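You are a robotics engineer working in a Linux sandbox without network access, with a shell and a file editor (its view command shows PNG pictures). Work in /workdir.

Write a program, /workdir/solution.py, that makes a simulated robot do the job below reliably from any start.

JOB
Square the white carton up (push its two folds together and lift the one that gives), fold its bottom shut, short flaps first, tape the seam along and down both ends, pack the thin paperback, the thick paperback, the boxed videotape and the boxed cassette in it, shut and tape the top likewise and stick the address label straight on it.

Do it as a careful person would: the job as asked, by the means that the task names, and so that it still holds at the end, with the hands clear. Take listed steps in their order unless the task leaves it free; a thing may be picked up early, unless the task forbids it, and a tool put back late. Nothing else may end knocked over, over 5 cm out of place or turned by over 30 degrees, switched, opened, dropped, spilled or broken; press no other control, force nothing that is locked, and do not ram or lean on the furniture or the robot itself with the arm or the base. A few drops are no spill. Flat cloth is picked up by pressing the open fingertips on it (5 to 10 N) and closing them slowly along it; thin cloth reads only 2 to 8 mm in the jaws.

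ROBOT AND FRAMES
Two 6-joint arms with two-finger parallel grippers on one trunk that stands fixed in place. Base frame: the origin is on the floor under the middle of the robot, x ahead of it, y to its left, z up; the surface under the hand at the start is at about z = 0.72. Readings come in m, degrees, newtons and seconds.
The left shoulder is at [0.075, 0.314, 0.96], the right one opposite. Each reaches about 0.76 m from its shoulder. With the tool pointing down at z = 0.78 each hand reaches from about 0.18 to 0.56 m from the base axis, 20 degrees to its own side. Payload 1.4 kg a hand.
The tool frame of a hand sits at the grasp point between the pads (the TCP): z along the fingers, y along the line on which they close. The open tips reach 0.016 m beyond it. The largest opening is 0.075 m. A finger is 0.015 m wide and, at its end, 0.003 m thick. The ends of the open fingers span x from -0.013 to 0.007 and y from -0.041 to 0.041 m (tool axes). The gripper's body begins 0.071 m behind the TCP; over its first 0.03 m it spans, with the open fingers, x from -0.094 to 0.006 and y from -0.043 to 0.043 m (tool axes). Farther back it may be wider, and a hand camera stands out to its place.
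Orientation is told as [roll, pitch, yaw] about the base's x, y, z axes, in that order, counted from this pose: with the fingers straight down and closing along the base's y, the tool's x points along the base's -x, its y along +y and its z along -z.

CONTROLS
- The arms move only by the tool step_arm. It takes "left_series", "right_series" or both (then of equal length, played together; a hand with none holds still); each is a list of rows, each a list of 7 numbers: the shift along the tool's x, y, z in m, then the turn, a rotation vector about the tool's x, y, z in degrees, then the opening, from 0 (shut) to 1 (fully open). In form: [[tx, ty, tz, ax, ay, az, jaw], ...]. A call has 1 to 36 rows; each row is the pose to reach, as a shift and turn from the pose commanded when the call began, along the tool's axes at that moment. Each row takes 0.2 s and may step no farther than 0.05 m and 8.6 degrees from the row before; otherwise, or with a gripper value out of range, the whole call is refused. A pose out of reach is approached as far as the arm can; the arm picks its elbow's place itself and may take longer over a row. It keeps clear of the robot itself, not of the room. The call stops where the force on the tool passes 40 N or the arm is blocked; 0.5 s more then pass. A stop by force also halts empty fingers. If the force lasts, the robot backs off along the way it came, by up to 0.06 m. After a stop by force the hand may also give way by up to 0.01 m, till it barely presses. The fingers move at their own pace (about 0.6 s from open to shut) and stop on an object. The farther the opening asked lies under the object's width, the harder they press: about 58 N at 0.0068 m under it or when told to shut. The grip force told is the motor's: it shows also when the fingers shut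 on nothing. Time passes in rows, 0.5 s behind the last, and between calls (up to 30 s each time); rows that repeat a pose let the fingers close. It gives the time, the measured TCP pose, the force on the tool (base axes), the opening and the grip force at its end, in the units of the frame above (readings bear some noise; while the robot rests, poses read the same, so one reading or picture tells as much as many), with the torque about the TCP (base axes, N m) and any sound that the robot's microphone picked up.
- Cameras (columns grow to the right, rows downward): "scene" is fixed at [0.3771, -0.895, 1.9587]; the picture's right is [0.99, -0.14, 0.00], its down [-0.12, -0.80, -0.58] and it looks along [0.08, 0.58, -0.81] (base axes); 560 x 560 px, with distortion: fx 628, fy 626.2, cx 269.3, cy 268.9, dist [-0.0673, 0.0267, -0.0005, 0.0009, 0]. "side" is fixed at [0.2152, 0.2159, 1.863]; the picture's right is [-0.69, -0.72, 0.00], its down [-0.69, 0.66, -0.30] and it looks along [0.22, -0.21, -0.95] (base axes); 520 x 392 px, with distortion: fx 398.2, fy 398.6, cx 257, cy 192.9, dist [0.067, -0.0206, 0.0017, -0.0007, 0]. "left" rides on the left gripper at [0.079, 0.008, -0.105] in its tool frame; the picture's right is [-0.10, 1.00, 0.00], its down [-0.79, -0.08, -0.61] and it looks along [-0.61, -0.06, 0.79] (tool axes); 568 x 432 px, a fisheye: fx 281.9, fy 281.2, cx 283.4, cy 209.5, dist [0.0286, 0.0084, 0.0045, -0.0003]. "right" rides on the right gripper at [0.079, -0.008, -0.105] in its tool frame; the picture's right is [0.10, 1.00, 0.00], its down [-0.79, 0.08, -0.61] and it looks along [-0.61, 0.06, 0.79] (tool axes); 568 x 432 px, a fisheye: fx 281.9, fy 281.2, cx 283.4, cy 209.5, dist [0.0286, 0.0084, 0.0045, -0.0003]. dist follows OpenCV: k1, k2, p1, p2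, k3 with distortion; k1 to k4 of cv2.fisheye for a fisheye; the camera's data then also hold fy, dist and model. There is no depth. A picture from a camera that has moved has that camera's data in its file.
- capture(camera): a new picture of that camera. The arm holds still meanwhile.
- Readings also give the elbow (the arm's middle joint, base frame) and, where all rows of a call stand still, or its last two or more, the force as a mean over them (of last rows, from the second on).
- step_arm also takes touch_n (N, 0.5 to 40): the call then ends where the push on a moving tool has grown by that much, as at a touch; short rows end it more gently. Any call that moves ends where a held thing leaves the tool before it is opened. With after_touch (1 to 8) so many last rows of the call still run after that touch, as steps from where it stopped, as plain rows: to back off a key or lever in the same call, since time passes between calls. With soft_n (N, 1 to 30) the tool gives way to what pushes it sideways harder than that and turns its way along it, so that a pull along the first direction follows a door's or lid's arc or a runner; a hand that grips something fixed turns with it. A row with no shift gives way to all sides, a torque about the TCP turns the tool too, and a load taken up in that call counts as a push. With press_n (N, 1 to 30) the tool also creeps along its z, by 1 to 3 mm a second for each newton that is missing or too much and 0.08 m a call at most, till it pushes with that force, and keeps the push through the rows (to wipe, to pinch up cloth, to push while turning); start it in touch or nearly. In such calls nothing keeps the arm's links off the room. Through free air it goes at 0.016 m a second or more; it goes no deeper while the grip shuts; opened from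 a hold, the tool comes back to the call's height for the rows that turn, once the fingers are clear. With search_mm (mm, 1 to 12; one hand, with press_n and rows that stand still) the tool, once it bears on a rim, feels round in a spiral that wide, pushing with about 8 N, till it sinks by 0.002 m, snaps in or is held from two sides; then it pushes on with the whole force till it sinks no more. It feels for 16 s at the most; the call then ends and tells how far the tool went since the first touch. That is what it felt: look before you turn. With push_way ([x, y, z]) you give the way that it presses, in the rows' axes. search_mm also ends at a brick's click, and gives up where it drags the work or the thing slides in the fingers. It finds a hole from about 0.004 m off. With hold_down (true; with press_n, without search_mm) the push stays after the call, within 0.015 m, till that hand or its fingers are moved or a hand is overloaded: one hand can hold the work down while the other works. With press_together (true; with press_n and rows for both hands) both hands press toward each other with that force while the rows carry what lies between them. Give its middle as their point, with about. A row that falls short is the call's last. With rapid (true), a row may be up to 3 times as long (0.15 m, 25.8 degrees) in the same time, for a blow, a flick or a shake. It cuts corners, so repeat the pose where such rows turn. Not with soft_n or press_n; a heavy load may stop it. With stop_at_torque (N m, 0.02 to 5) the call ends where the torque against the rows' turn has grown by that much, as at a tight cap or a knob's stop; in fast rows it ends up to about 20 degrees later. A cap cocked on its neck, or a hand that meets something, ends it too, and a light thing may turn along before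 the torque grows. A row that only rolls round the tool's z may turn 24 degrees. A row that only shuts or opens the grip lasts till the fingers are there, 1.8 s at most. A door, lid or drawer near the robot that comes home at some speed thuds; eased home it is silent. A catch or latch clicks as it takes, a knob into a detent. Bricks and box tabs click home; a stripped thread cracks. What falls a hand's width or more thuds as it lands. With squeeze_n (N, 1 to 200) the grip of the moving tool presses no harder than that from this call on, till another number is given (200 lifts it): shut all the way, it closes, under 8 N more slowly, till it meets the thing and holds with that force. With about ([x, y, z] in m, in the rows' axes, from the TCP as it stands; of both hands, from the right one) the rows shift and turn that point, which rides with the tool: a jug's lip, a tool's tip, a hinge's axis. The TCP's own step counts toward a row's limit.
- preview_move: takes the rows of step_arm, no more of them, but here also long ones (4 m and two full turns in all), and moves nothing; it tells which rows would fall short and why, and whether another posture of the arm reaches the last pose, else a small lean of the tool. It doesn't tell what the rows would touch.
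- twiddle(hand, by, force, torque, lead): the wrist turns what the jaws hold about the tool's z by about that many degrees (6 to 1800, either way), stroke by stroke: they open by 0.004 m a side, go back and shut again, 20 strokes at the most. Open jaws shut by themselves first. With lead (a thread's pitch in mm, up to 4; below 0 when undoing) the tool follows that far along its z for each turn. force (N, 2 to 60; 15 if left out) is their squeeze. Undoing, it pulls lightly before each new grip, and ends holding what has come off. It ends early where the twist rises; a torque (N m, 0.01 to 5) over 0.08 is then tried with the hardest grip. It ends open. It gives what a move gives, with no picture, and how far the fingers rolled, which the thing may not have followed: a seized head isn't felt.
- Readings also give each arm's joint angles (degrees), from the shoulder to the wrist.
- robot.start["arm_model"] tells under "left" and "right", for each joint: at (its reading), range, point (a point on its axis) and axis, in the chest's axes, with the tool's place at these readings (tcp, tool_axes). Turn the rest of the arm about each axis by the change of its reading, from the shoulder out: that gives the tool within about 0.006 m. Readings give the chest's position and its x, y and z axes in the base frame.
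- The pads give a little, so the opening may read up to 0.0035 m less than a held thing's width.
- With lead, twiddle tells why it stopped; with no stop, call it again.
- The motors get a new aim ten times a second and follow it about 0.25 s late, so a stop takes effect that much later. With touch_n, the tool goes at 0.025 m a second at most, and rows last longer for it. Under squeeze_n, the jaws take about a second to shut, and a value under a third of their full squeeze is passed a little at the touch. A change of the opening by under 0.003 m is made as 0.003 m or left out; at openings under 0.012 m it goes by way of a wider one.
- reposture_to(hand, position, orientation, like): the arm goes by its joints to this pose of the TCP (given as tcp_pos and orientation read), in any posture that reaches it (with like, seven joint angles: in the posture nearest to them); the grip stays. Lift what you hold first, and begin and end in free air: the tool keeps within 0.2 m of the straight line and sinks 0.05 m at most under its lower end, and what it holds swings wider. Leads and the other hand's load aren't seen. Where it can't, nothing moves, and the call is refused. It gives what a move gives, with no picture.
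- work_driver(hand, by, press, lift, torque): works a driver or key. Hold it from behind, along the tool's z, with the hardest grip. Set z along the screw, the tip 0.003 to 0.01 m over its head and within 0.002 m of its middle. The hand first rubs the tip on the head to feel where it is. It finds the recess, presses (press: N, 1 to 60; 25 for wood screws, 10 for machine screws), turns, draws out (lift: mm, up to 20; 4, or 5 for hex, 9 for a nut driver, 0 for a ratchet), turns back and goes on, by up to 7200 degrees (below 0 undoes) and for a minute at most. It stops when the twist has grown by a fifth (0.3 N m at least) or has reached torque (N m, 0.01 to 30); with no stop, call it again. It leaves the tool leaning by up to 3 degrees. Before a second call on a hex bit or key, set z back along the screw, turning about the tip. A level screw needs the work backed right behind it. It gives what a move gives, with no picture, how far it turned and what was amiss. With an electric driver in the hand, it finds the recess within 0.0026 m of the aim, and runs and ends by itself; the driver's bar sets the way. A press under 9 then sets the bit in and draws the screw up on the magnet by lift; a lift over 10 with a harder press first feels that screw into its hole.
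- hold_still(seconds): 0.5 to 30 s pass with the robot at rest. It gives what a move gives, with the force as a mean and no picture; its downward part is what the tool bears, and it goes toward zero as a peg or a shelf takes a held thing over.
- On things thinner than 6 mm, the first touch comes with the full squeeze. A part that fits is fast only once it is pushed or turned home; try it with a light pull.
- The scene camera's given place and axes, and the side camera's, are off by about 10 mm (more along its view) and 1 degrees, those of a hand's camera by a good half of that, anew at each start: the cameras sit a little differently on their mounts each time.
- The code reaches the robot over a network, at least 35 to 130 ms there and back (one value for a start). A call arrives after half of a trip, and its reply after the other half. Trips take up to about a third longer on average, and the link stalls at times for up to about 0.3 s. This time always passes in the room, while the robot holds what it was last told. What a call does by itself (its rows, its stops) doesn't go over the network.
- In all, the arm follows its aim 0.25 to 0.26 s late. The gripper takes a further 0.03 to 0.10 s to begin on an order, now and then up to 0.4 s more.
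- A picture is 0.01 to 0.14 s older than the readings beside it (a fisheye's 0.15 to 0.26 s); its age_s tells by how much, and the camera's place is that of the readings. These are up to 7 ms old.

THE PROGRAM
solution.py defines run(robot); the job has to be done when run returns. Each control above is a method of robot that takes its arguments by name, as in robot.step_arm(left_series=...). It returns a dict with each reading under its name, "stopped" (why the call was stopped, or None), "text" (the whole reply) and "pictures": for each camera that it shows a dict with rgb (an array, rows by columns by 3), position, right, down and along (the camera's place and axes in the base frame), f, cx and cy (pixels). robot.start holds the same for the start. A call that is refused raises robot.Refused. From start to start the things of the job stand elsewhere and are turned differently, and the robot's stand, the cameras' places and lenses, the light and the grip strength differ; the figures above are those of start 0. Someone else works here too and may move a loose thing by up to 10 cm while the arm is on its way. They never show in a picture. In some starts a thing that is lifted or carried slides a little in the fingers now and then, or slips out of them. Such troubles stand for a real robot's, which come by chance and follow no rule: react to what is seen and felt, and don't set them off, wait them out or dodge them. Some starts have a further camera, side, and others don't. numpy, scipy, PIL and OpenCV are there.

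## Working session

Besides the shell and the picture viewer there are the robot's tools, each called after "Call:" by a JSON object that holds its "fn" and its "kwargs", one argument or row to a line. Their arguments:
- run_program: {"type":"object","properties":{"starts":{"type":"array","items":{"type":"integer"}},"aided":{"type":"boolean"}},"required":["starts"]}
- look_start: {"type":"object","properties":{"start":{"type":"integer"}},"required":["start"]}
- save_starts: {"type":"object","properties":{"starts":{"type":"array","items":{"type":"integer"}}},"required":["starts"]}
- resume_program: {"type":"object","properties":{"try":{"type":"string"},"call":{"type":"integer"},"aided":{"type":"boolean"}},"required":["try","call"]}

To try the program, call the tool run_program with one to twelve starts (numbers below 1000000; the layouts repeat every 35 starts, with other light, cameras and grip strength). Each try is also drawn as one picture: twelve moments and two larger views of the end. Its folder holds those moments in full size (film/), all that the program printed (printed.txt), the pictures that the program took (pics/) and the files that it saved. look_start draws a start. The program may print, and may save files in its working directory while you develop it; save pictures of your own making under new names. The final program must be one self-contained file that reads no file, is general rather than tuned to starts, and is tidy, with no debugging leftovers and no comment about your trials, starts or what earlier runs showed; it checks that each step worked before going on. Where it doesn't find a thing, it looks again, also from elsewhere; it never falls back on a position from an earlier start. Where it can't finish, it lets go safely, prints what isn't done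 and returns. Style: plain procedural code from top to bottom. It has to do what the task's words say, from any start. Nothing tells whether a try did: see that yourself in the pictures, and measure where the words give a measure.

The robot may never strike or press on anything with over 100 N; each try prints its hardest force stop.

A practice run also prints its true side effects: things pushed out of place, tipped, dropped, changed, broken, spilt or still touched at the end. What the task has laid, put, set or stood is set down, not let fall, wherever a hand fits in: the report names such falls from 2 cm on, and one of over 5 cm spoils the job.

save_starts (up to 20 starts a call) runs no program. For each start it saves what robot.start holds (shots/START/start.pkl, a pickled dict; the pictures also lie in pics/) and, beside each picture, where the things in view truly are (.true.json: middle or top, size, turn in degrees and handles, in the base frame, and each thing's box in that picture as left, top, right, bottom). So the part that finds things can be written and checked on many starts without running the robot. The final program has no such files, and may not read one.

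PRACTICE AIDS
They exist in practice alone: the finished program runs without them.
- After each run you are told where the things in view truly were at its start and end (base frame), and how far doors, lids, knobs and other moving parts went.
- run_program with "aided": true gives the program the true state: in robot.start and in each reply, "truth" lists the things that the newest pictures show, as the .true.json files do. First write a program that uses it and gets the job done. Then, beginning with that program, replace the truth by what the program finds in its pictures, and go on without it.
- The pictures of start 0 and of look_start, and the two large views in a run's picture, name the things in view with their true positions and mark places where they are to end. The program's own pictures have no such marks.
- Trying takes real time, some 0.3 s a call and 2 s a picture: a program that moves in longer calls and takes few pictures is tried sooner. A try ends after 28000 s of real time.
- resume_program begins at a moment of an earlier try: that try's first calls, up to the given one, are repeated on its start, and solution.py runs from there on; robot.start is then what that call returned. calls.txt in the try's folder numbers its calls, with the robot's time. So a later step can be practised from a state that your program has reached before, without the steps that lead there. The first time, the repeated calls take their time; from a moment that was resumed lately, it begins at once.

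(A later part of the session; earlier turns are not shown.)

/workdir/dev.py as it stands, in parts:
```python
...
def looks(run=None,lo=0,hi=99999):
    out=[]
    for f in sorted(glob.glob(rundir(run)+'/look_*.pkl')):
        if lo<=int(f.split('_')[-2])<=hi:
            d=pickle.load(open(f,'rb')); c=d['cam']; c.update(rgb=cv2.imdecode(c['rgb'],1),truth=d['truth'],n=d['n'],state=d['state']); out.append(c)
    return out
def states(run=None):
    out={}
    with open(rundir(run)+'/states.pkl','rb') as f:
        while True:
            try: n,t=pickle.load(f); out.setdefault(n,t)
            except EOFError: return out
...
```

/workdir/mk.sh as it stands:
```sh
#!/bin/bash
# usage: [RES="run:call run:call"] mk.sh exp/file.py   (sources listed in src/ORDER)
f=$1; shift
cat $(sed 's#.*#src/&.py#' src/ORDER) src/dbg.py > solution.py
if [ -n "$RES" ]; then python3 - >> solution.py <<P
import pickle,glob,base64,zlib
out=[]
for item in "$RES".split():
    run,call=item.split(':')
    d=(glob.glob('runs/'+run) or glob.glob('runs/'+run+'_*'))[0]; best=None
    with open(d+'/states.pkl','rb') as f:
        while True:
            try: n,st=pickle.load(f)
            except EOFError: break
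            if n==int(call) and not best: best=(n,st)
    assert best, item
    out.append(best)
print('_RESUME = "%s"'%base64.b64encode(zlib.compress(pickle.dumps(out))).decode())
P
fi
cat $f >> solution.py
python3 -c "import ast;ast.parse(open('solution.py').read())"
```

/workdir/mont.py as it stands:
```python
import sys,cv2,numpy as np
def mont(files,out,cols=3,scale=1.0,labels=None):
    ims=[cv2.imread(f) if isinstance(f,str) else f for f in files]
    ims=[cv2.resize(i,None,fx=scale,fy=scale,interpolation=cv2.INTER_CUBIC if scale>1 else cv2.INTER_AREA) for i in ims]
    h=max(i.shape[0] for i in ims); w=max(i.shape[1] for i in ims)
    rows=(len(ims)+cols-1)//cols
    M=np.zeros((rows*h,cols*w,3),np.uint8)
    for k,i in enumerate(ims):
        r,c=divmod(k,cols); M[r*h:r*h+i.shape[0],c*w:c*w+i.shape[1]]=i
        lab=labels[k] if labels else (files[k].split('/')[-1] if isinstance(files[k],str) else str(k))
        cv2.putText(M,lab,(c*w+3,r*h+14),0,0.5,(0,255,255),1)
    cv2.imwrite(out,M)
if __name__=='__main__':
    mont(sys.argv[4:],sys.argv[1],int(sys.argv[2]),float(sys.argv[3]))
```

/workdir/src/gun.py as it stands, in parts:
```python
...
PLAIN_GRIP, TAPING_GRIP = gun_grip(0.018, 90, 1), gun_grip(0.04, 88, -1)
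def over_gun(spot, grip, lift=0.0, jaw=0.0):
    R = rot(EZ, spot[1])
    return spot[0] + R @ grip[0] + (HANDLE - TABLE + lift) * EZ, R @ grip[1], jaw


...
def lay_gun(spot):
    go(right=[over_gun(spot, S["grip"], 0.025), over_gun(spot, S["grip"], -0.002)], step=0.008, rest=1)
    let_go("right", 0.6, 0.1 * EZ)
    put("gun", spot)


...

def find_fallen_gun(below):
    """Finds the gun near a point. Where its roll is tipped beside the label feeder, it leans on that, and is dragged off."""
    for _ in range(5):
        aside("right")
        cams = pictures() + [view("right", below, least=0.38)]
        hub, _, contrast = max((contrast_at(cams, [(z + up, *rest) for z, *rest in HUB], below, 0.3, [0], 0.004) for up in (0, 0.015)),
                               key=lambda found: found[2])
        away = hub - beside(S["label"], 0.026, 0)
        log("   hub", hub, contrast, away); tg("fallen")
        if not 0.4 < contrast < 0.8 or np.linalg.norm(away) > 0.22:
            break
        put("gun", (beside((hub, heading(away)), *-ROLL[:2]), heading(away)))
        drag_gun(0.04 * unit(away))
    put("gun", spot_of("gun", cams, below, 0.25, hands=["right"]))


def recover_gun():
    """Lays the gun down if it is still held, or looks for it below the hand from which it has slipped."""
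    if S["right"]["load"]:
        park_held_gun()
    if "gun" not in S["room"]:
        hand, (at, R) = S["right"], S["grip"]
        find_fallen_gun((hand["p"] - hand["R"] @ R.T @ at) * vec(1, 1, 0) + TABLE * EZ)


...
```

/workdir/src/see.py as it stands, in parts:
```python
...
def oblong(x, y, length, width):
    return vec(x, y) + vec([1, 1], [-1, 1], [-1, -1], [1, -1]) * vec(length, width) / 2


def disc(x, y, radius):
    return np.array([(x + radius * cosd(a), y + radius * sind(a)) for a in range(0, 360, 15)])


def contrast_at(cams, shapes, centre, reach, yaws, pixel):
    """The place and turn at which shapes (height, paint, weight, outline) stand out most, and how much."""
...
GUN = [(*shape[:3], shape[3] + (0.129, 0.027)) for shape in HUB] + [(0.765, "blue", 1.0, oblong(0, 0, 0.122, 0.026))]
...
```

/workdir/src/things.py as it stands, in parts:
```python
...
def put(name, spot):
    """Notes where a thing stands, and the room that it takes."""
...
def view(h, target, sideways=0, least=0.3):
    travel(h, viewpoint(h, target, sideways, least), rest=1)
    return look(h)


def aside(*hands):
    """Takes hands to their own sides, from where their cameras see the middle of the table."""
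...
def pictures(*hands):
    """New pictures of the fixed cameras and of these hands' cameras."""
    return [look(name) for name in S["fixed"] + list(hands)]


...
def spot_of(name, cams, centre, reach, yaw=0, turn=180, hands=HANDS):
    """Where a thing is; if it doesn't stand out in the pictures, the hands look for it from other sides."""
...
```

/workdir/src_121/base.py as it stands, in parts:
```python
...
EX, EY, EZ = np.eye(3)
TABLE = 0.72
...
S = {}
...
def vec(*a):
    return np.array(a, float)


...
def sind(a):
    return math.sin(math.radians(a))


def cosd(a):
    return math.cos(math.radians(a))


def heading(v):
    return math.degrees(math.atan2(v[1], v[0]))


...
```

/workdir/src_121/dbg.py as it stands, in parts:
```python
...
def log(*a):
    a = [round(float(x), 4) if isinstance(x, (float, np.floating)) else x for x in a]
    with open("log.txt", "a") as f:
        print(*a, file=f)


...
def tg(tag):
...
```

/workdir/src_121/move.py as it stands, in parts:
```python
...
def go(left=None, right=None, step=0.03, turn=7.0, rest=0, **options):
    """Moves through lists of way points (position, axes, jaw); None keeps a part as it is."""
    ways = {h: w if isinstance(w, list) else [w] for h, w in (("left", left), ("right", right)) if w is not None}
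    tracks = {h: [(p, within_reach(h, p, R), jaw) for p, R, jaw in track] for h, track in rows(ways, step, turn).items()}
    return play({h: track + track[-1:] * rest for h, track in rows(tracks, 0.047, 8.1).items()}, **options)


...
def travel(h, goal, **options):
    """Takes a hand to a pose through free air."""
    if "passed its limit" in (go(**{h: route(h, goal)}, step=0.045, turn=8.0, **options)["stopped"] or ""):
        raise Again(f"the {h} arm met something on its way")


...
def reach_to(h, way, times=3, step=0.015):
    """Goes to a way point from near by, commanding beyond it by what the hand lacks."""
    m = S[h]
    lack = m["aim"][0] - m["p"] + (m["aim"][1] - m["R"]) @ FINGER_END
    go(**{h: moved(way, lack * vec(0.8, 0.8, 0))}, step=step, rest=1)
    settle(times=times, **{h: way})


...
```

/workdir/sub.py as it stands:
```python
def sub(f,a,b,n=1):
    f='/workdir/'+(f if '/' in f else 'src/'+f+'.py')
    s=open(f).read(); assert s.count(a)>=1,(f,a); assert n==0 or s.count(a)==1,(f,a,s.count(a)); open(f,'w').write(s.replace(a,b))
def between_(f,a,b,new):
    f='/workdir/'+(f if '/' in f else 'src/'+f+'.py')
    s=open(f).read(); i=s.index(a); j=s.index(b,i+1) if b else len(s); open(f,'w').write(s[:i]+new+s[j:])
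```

```bash
cd /workdir && grep -v "see gun\|  R [0-9]\|heard" runs/127_start128/log.txt | cut -c1-220 | head -60
```

```text
   G start n 240 handle [ 359. -476.  845.] 36.0 36 w 0.0191 grip [40.  0. -3.] true [  48. -102.  104.] rot [  0.4 -49.4   0.8] err [ 0. -0. -1.] q [-34.  12. 111.  30.  69.  96.]
   hub [ 0.4319 -0.3872  0.72  ] 0.4974 [0.023  0.1457 0.    ]
   G fallen n 245 handle [ 359. -476.  845.] 36.0 36 w 0.0749 grip [40.  0. -3.] true [ -10. -114.  -67.] rot [ 63.3 -96.4  43.7] err [-1. -1.  0.] q [-25.  22.  79.  73.  90.  -0.]
[dragged] t=397.1 
   r p=[ 0.4327 -0.3257  0.7949] err=[-2. -2.  0.] rerr=[-1.  0.  0.] F=[-1.3 -0.7  0.4] w=0.0 q=[ -7.  35. 103.  44.  69. -89.]
   hub [ 0.4479 -0.3872  0.72  ] 0.4911 [0.039  0.1457 0.    ]
   G fallen n 257 handle [ 360. -474.  845.] 34.0 36 w 0.0749 grip [40.  0. -3.] true [ -12. -109.  -70.] rot [ 63.3 -99.5  41.4] err [-1. -0. -2.] q [-25.  23.  80.  73.  90.  -0.]
[dragged] t=418.3 
   r p=[ 0.4544 -0.3267  0.7954] err=[-3. -2.  1.] rerr=[-1.  0.  0.] F=[-2.3 -0.2  0.9] w=0.0 q=[ -7.  37.  98.  44.  69. -83.]
   hub [ 0.4319 -0.4032  0.72  ] 0.332 [0.023  0.1297 0.    ]
   G fallen n 269 handle [ 352. -471.  855.] 25.0 41 w 0.0749 grip [40.  0. -3.] true [-15. -89. -81.] rot [  57.9 -107.4   34.2] err [ 0. -1. -3.] q [-25.  23.  79.  73.  90.  -0.]
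   find gun [ 0.369 -0.506] 39.0 0.14
   find gun [ 0.328 -0.497] 39.2 0.16
   room at gun -0.0245
   find gun [ 0.417 -0.391] 13.0 0.17
   room at gun 0.0388
   find gun [ 0.39  -0.502] 48.2 0.16
   room at gun -0.037
   find gun [ 0.347 -0.492] 48.5 0.11
   room at gun -0.0279
   find gun [ 0.312 -0.503] 31.2 0.08
   find gun [ 0.317 -0.502] 36.5 0.06
   find gun [ 0.379 -0.502] 58.8 0.1
   room at gun -0.0351
   find gun [ 0.261 -0.626] 92.0 0.09
   find gun [ 0.339 -0.49 ] 47.5 0.15
   room at gun -0.0235
```

```bash
cd /workdir && python3 - <<'E'
exec(open('dev.py').read())
def propped(pitch):
    c, s = cosd(pitch), sind(pitch)
    return ([(z + 0.04 * s, kind, w, outline * (c, 1) + (0.026 * s, 0)) for z, kind, w, outline in GUN[:2]]
            + [(0.765 + (0.17 - x) * s, "blue", 0.6, oblong(x * c, 0, 0.041 * c, 0.026)) for x in (-0.041, 0, 0.041)])
for run in ('126_start128','127_start128'):
  L=looks(run); st=states(run); S.update(st[max(st)])
  for k in range(4,len(L)):
    if L[k]['name']!='right' or L[k-1]['name']!='side': continue
    cams=L[k-2:k+1]; t=L[k]['truth']['blue tape gun']
    h=vec(*t['handles'][0]); 
    print(run,L[k]['n'],'true',h,round(heading(vec(*t['centre'])-h)-11),t['tilt'],end=' || ')
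    for p in (0,15,30):
        a,y,c=contrast_at(cams,propped(p) if p else GUN,vec(0.35,-0.45,TABLE),0.2,np.arange(-180,180,4),0.004)
        print(p,a[:2],round(y),round(c,2),end=' | ')
    print()
E
```

```text
126_start128 244 true [ 0.364 -0.475  0.845] 36 36 || 0 [ 0.262 -0.434] -92 0.58 | 15 [ 0.35 -0.49] 40 0.84 | 30 [ 0.346 -0.486] 36 0.91 | 
126_start128 248 true [ 0.357 -0.475  0.828] 34 29 || 0 [ 0.438 -0.522] 68 0.53 | 15 [ 0.35  -0.478] 32 0.68 | 30 [ 0.386 -0.382] -8 0.62 | 
126_start128 254 true [ 0.357 -0.475  0.828] 34 29 || 0 [ 0.346 -0.47 ] 32 0.62 | 15 [ 0.342 -0.482] 28 0.68 | 30 [ 0.35  -0.482] 36 0.7 | 
126_start128 258 true [ 0.357 -0.475  0.828] 34 29 || 0 [ 0.466 -0.506] 92 0.63 | 15 [ 0.354 -0.478] 36 0.59 | 30 [ 0.362 -0.478] 40 0.86 | 
126_start128 262 true [ 0.357 -0.476  0.828] 35 29 || 0 [ 0.454 -0.434] -148 0.46 | 15 [ 0.45  -0.394] -4 0.49 | 30 [ 0.378 -0.406] 4 0.56 | 
126_start128 266 true [ 0.364 -0.477  0.825] 81 26 || 0 [ 0.438 -0.266] -148 0.41 | 15 [ 0.386 -0.31 ] -116 0.62 | 30 [ 0.366 -0.474] 88 0.52 | 
126_start128 276 true [ 0.364 -0.477  0.825] 81 26 || 0 [ 0.498 -0.358] 160 0.41 | 15 [ 0.386 -0.482] 92 0.6 | 30 [ 0.39  -0.478] 96 0.64 | 
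127_start128 245 true [ 0.364 -0.475  0.845] 36 36 || 0 [ 0.382 -0.502] 52 0.61 | 15 [ 0.362 -0.494] 44 0.96 | 30 [ 0.35  -0.482] 36 0.95 | 
127_start128 257 true [ 0.365 -0.473  0.845] 34 36 || 0 [ 0.382 -0.498] 48 0.6 | 15 [ 0.358 -0.494] 40 0.96 | 30 [ 0.35  -0.482] 36 0.87 | 
127_start128 269 true [ 0.357 -0.47   0.855] 25 41 || 0 [ 0.37  -0.502] 44 0.39 | 15 [ 0.35  -0.494] 36 0.65 | 30 [ 0.342 -0.478] 28 0.74 | 
127_start128 273 true [ 0.351 -0.485  0.832] 39 44 || 0 [ 0.334 -0.494] 40 0.55 | 15 [ 0.258 -0.598] 92 0.51 | 30 [ 0.358 -0.482] 40 0.6 | 
127_start128 277 true [ 0.361 -0.472  0.845] 33 36 || 0 [ 0.262 -0.542] -92 0.41 | 15 [ 0.486 -0.378] 164 0.46 | 30 [ 0.374 -0.458] 40 0.68 | 
127_start128 281 true [ 0.361 -0.472  0.845] 33 36 || 0 [ 0.386 -0.506] 48 0.54 | 15 [ 0.258 -0.418] 88 0.71 | 30 [ 0.346 -0.482] 32 0.8 | 
127_start128 285 true [ 0.365 -0.488  0.845] 52 36 || 0 [ 0.262 -0.582] 92 0.51 | 15 [ 0.258 -0.586] 88 0.61 | 30 [ 0.374 -0.478] 48 0.56 | 
127_start128 289 true [ 0.365 -0.488  0.845] 52 36 || 0 [ 0.266 -0.518] -96 0.4 | 15 [ 0.402 -0.43 ] 48 0.62 | 30 [ 0.366 -0.474] 48 0.63 | 
127_start128 297 true [ 0.362 -0.489  0.833] 51 30 || 0 [ 0.262 -0.626] 92 0.47 | 15 [ 0.258 -0.634] 88 0.56 | 30 [ 0.362 -0.49 ] 56 0.54 | 
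```

```bash
cd /workdir && python3 - <<'E'
exec(open('sub.py').read())
between_('see','HUB = [','LABEL = ','''GUN = [(0.782, "warm", 1.0, disc(0.129, 0.027, 0.053)), (0.784, "blue", 1.0, disc(0.129, 0.027, 0.036)),
       (0.765, "blue", 1.0, oblong(0, 0, 0.122, 0.026))]
PROPPED_GUN = ([(z + 0.018, kind, 1.0, outline * (0.89, 1) + (0.012, 0)) for z, kind, _, outline in GUN[:2]]
               + [(0.842 - 0.5 * x, "blue", 0.6, oblong(x, 0, 0.036, 0.026)) for x in (-0.036, 0, 0.036)])
''')
between_('gun','def find_fallen_gun(below):','def recover_gun','''def find_fallen_gun(near):
    """Finds the gun near a point. If its handle has come to rest on the label feeder, it is lifted off and laid flat."""
    for _ in range(4):
        aside("right")
        cams = pictures() + [view("right", near, least=0.38)]
        flat, propped = (contrast_at(cams, shapes, near, 0.25, np.arange(-180, 180, 4), 0.004) for shapes in (GUN, PROPPED_GUN))
        log("   fallen", flat, propped); tg("fallen")
        if propped[2] < max(flat[2], 0.65):
            break
        spot, S["grip"] = (propped[0] + 0.07 * EZ, propped[1]), PLAIN_GRIP
        put("gun", spot)
        travel("right", over_gun(spot, PLAIN_GRIP, 0.08, 1.0))
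        reach_to("right", over_gun(spot, PLAIN_GRIP, 0, 1.0))
        go(right=(None, None, 0), rest=2, squeeze_n=200)
        tg("gripped")
        go(right=[over_gun(spot, PLAIN_GRIP, 0.03), over_gun(S["parking"], PLAIN_GRIP, 0.1)], step=0.02)
        tg("carried")
        lay_gun(S["parking"])
    put("gun", spot_of("gun", cams, near, 0.25, hands=["right"]))


''')
E
RES="123_start128:236" ./mk.sh exp/res128.py
```

```text
(no output)
```

Call:
{"fn": "resume_program", "kwargs": {
  "try": "122_start128",
  "call": 227,
  "aided": true
}}

```text
start 128: the program ran to its end; ended at 538 s after 126 calls; force stops 0; side effects: none; picture: runs/128_start128/film.png
truly, at the start (base frame, m): white carton middle [0.486, -0.02, 0.722], turned -65.0 degrees; thin paperback middle [0.586, 0.195, 0.782], turned 116.0 degrees; white carton inside top [0.434, -0.044, 0.798], turned -65.0 degrees; thick paperback middle [0.561, 0.245, 0.783], turned 116.0 degrees; boxed videotape middle [0.535, 0.298, 0.78], turned 116.0 degrees; boxed cassette middle [0.511, 0.345, 0.763], turned 116.0 degrees; address label middle [0.388, -0.53, 0.803], turned -91.0 degrees; white carton left bottom flap middle [0.383, -0.029, 0.728], turned to 0.0 degrees (shut 90.0, open 0.0); white carton front bottom flap middle [0.394, -0.062, 0.722], turned to 0.0 degrees (shut 90.0, open 0.0); white carton back bottom flap middle [0.457, -0.198, 0.731], turned to 0.0 degrees (shut 90.0, open 0.0); white carton left wall middle [0.471, 0.012, 0.728], turned to 2.0 degrees (shut 90.0, open 0.0); white carton back wall middle [0.549, -0.155, 0.731], turned to 178.0 degrees (shut 90.0, open 0.0); white carton right wall middle [0.564, -0.187, 0.724], turned to 2.0 degrees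 (shut 90.0, open 0.0); white carton left top flap middle [0.559, 0.053, 0.728], turned to 0.0 degrees (shut 90.0, open 0.0); white carton front top flap middle [0.578, 0.023, 0.722], turned to 0.0 degrees (shut 90.0, open 0.0); order rack middle [0.549, 0.27, 0.735], turned 116.0 degrees
truly, at the end (base frame, m): white carton middle [0.422, -0.085, 0.859], turned -42.0 degrees; thin paperback middle [0.586, 0.195, 0.782], turned 116.0 degrees; white carton inside top [0.474, -0.028, 0.916], turned -42.0 degrees; thick paperback middle [0.561, 0.245, 0.783], turned 116.0 degrees; boxed videotape middle [0.535, 0.298, 0.78], turned 116.0 degrees; boxed cassette middle [0.511, 0.345, 0.763], turned 116.0 degrees; address label middle [0.388, -0.53, 0.803], turned -91.0 degrees; white carton front bottom flap middle [0.448, -0.057, 0.922], turned to 90.2 degrees (shut 90.0, open 0.0); white carton left wall middle [0.391, 0.047, 0.859], turned to 89.9 degrees (shut 90.0, open 0.0); white carton left bottom flap middle [0.42, 0.021, 0.918], turned to 90.0 degrees (shut 90.0, open 0.0); white carton right bottom flap middle [0.529, -0.078, 0.918], turned to 90.0 degrees (shut 90.0, open 0.0); white carton back bottom flap middle [0.5, 0.0, 0.922], turned to 90.3 degrees (shut 90.0, open 0.0); white carton front top flap middle [0.423, -0.085, 0.758], turned to 1.2 degrees (shut 90.0, open 0.0); blue tape gun middle [0.341, -0.381, 0.757], turned 34.0 degrees; white carton left top flap middle [0.391, 0.047, 0.762], turned to -0.0 degrees (shut 90.0, open 0.0); white carton right wall middle [0.557, -0.103, 0.859], turned to 89.9 degrees (shut 90.0, open 0.0)
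truly, parts that move: white carton left bottom flap turns from 90 (shut) to 0 (open) degrees: 0 at the start, 0 to 90 on the way, 90 at the end; white carton front bottom flap turns from 90 (shut) to 0 (open) degrees: 0 at the start, 0 to 90.3 on the way, 90.2 at the end; white carton back bottom flap turns from 90 (shut) to 0 (open) degrees: 0 at the start, 0 to 90.3 on the way, 90.3 at the end; white carton left wall turns from 90 (shut) to 0 (open) degrees: 2 at the start, 2 to 89.9 on the way, 89.9 at the end; white carton back wall turns from 90 (shut) to 0 (open) degrees: 178 at the start, 90.1 to 178 on the way, 90.1 at the end; white carton right wall turns from 90 (shut) to 0 (open) degrees: 2 at the start, 2 to 89.9 on the way, 89.9 at the end; white carton left top flap turns from 90 (shut) to 0 (open) degrees: 0 at the start, 0 to 0 on the way, -0 at the end; white carton front top flap turns from 90 (shut) to 0 (open) degrees: 0 at the start, 0 to 1.4 on the way, 1.2 at the end
```

```bash
cd /workdir && grep -v "see gun\|  R [0-9]\|heard" runs/128_start128/log.txt | cut -c1-220 | head -60
```

```text
   G start n 240 handle [ 359. -476.  845.] 36.0 36 w 0.0191 grip [40.  0. -3.] true [  48. -102.  104.] rot [  0.4 -49.4   0.8] err [ 0. -0. -1.] q [-34.  12. 111.  30.  69.  96.]
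   fallen (array([ 0.3839, -0.4992,  0.72  ]), 52.0, 0.6078412979841232) (array([ 0.3519, -0.4872,  0.72  ]), 40.0, 0.920571856200695)
   G fallen n 245 handle [ 359. -476.  845.] 36.0 36 w 0.0749 grip [40.  0. -3.] true [  -9. -115.  -68.] rot [ 63.1 -96.6  43.5] err [-0. -0.  1.] q [-25.  23.  79.  73.  90.  -0.]
   G gripped n 249 handle [ 365. -481.  840.] 40.0 21 w 0.022 grip [18.  0. -4.] true [ 10.   1. -16.] rot [ -0.  -21.1  -0.1] err [0. 1. 0.] q [-24.  30. 104.  46.  90. -64.]
   G carried n 250 handle [ 278. -441.  874.] 35.0 30 w 0.022 grip [18.  0. -4.] true [ 12.  -0. -18.] rot [  0.1 -30.4   0.2] err [-2.  0. -1.] q [-25.  10. 125.  46.  90. -59.]
   fallen (array([ 0.2759, -0.4512,  0.72  ]), 36.0, 1.607202559709549) (array([ 0.2799, -0.4592,  0.72  ]), 40.0, 1.333085523918271)
   G fallen n 257 handle [ 273. -449.  757.] 35.0 0 w 0.0749 grip [18.  0. -4.] true [ 92. -52. 220.] rot [ -3.5  -6.3 -58. ] err [1. 0. 3.] q [-25.  23.  79.  74.  90.  -0.]
   find gun [ 0.274 -0.447] 33.8 0.58
#### mark parked call 257 t 405.9
   bring 0 0.0206
   [creased] t=413.5 n=263 at [457. -32. 859.] az 130.8 sh 91 fl [90. 87. 90. 91.] seen 0.72 | err [-1. -0. -0.] -1.1 tilt 90 | b53 f52 l87 l90 r87
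   [held] t=424.4 n=274 at [457. -33. 860.] az 131.0 sh 90 fl [90. 89. 90. 88.] seen 0.89 | err [-1. -0.  0.] -0.9 tilt 90 | b90 f90 l90 l90 r90
        l tip [47.  0.  4.] err [-57.  -9.  63.] rerr [-4. 18. -1.] F [-1. -0. 17.] w 0.0439
#### mark held call 274 t 424.4
   find gun [ 0.275 -0.452] 35.0 0.67
   room at gun 0.0158
   G taken n 281 handle [ 274. -451.  757.] 35.0 0 w 0.022 grip [40.  0. -3.] true [39. -0. -3.] rot [ 0.  -0.1  0.2] err [-1.  2.  1.] q [-38.  23. 138.  19.  88. 107.]
   [fetched] t=445.7 n=287 at [457. -33. 861.] az 131.1 sh 90 fl [90. 90. 90. 87.] seen 0.91 | err [-0.  0.  1.] -0.8 tilt 90 | b90 f90 l90 l90 r90
   [hold] t=476.1 n=319 at [456. -33. 860.] az 130.9 sh 90 fl [90. 89. 90. 89.] seen 1.00 | err [0. 1. 0.] -1.0 tilt 90 | b90 f90 l90 l90 r90
        l tip [ 85. -61.   7.] err [-8. 11. 41.] rerr [ 6.  8. -4.] F [ 1.  2. 17.] w 0.0
#### mark hold call 319 t 476.1
   [off] t=532.6 n=359 at [471. -31. 860.] az 137.8 sh 90 fl [90. 86. 90. 89.] seen 0.79 | err [-2.  1.  1.] -0.2 tilt 90 | b90 f90 l90 l90 r90
   brown [np.float64(1.0), np.float64(1.0), np.float64(1.0)]
```

```bash
cd /workdir && ./mk.sh src/main.py && cat anom.sh
```

```text
#!/bin/bash
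# anomalies of the runs matching a glob
for d in $(ls -d runs/${1}* | sort -t t -k3 -n); do echo "== $d"
grep -E "AGAIN|TROUBLE|!!|brown|locate again|showing|~~" $d/log.txt | grep -vE "~~.*heard: (rip|snap|, )*'|row 3 .left hand.: the held thing left" | sed -E "s/np.float64\(([0-9.]{1,4})[0-9]*\)/\1/g; s/  +/ /g" | sed -E "s/step_arm stopped in //; s/the force on the tool //; s/; the commanded.*//" | cut -c1-${W:-170} | tr '\n' '|'; echo; done
```

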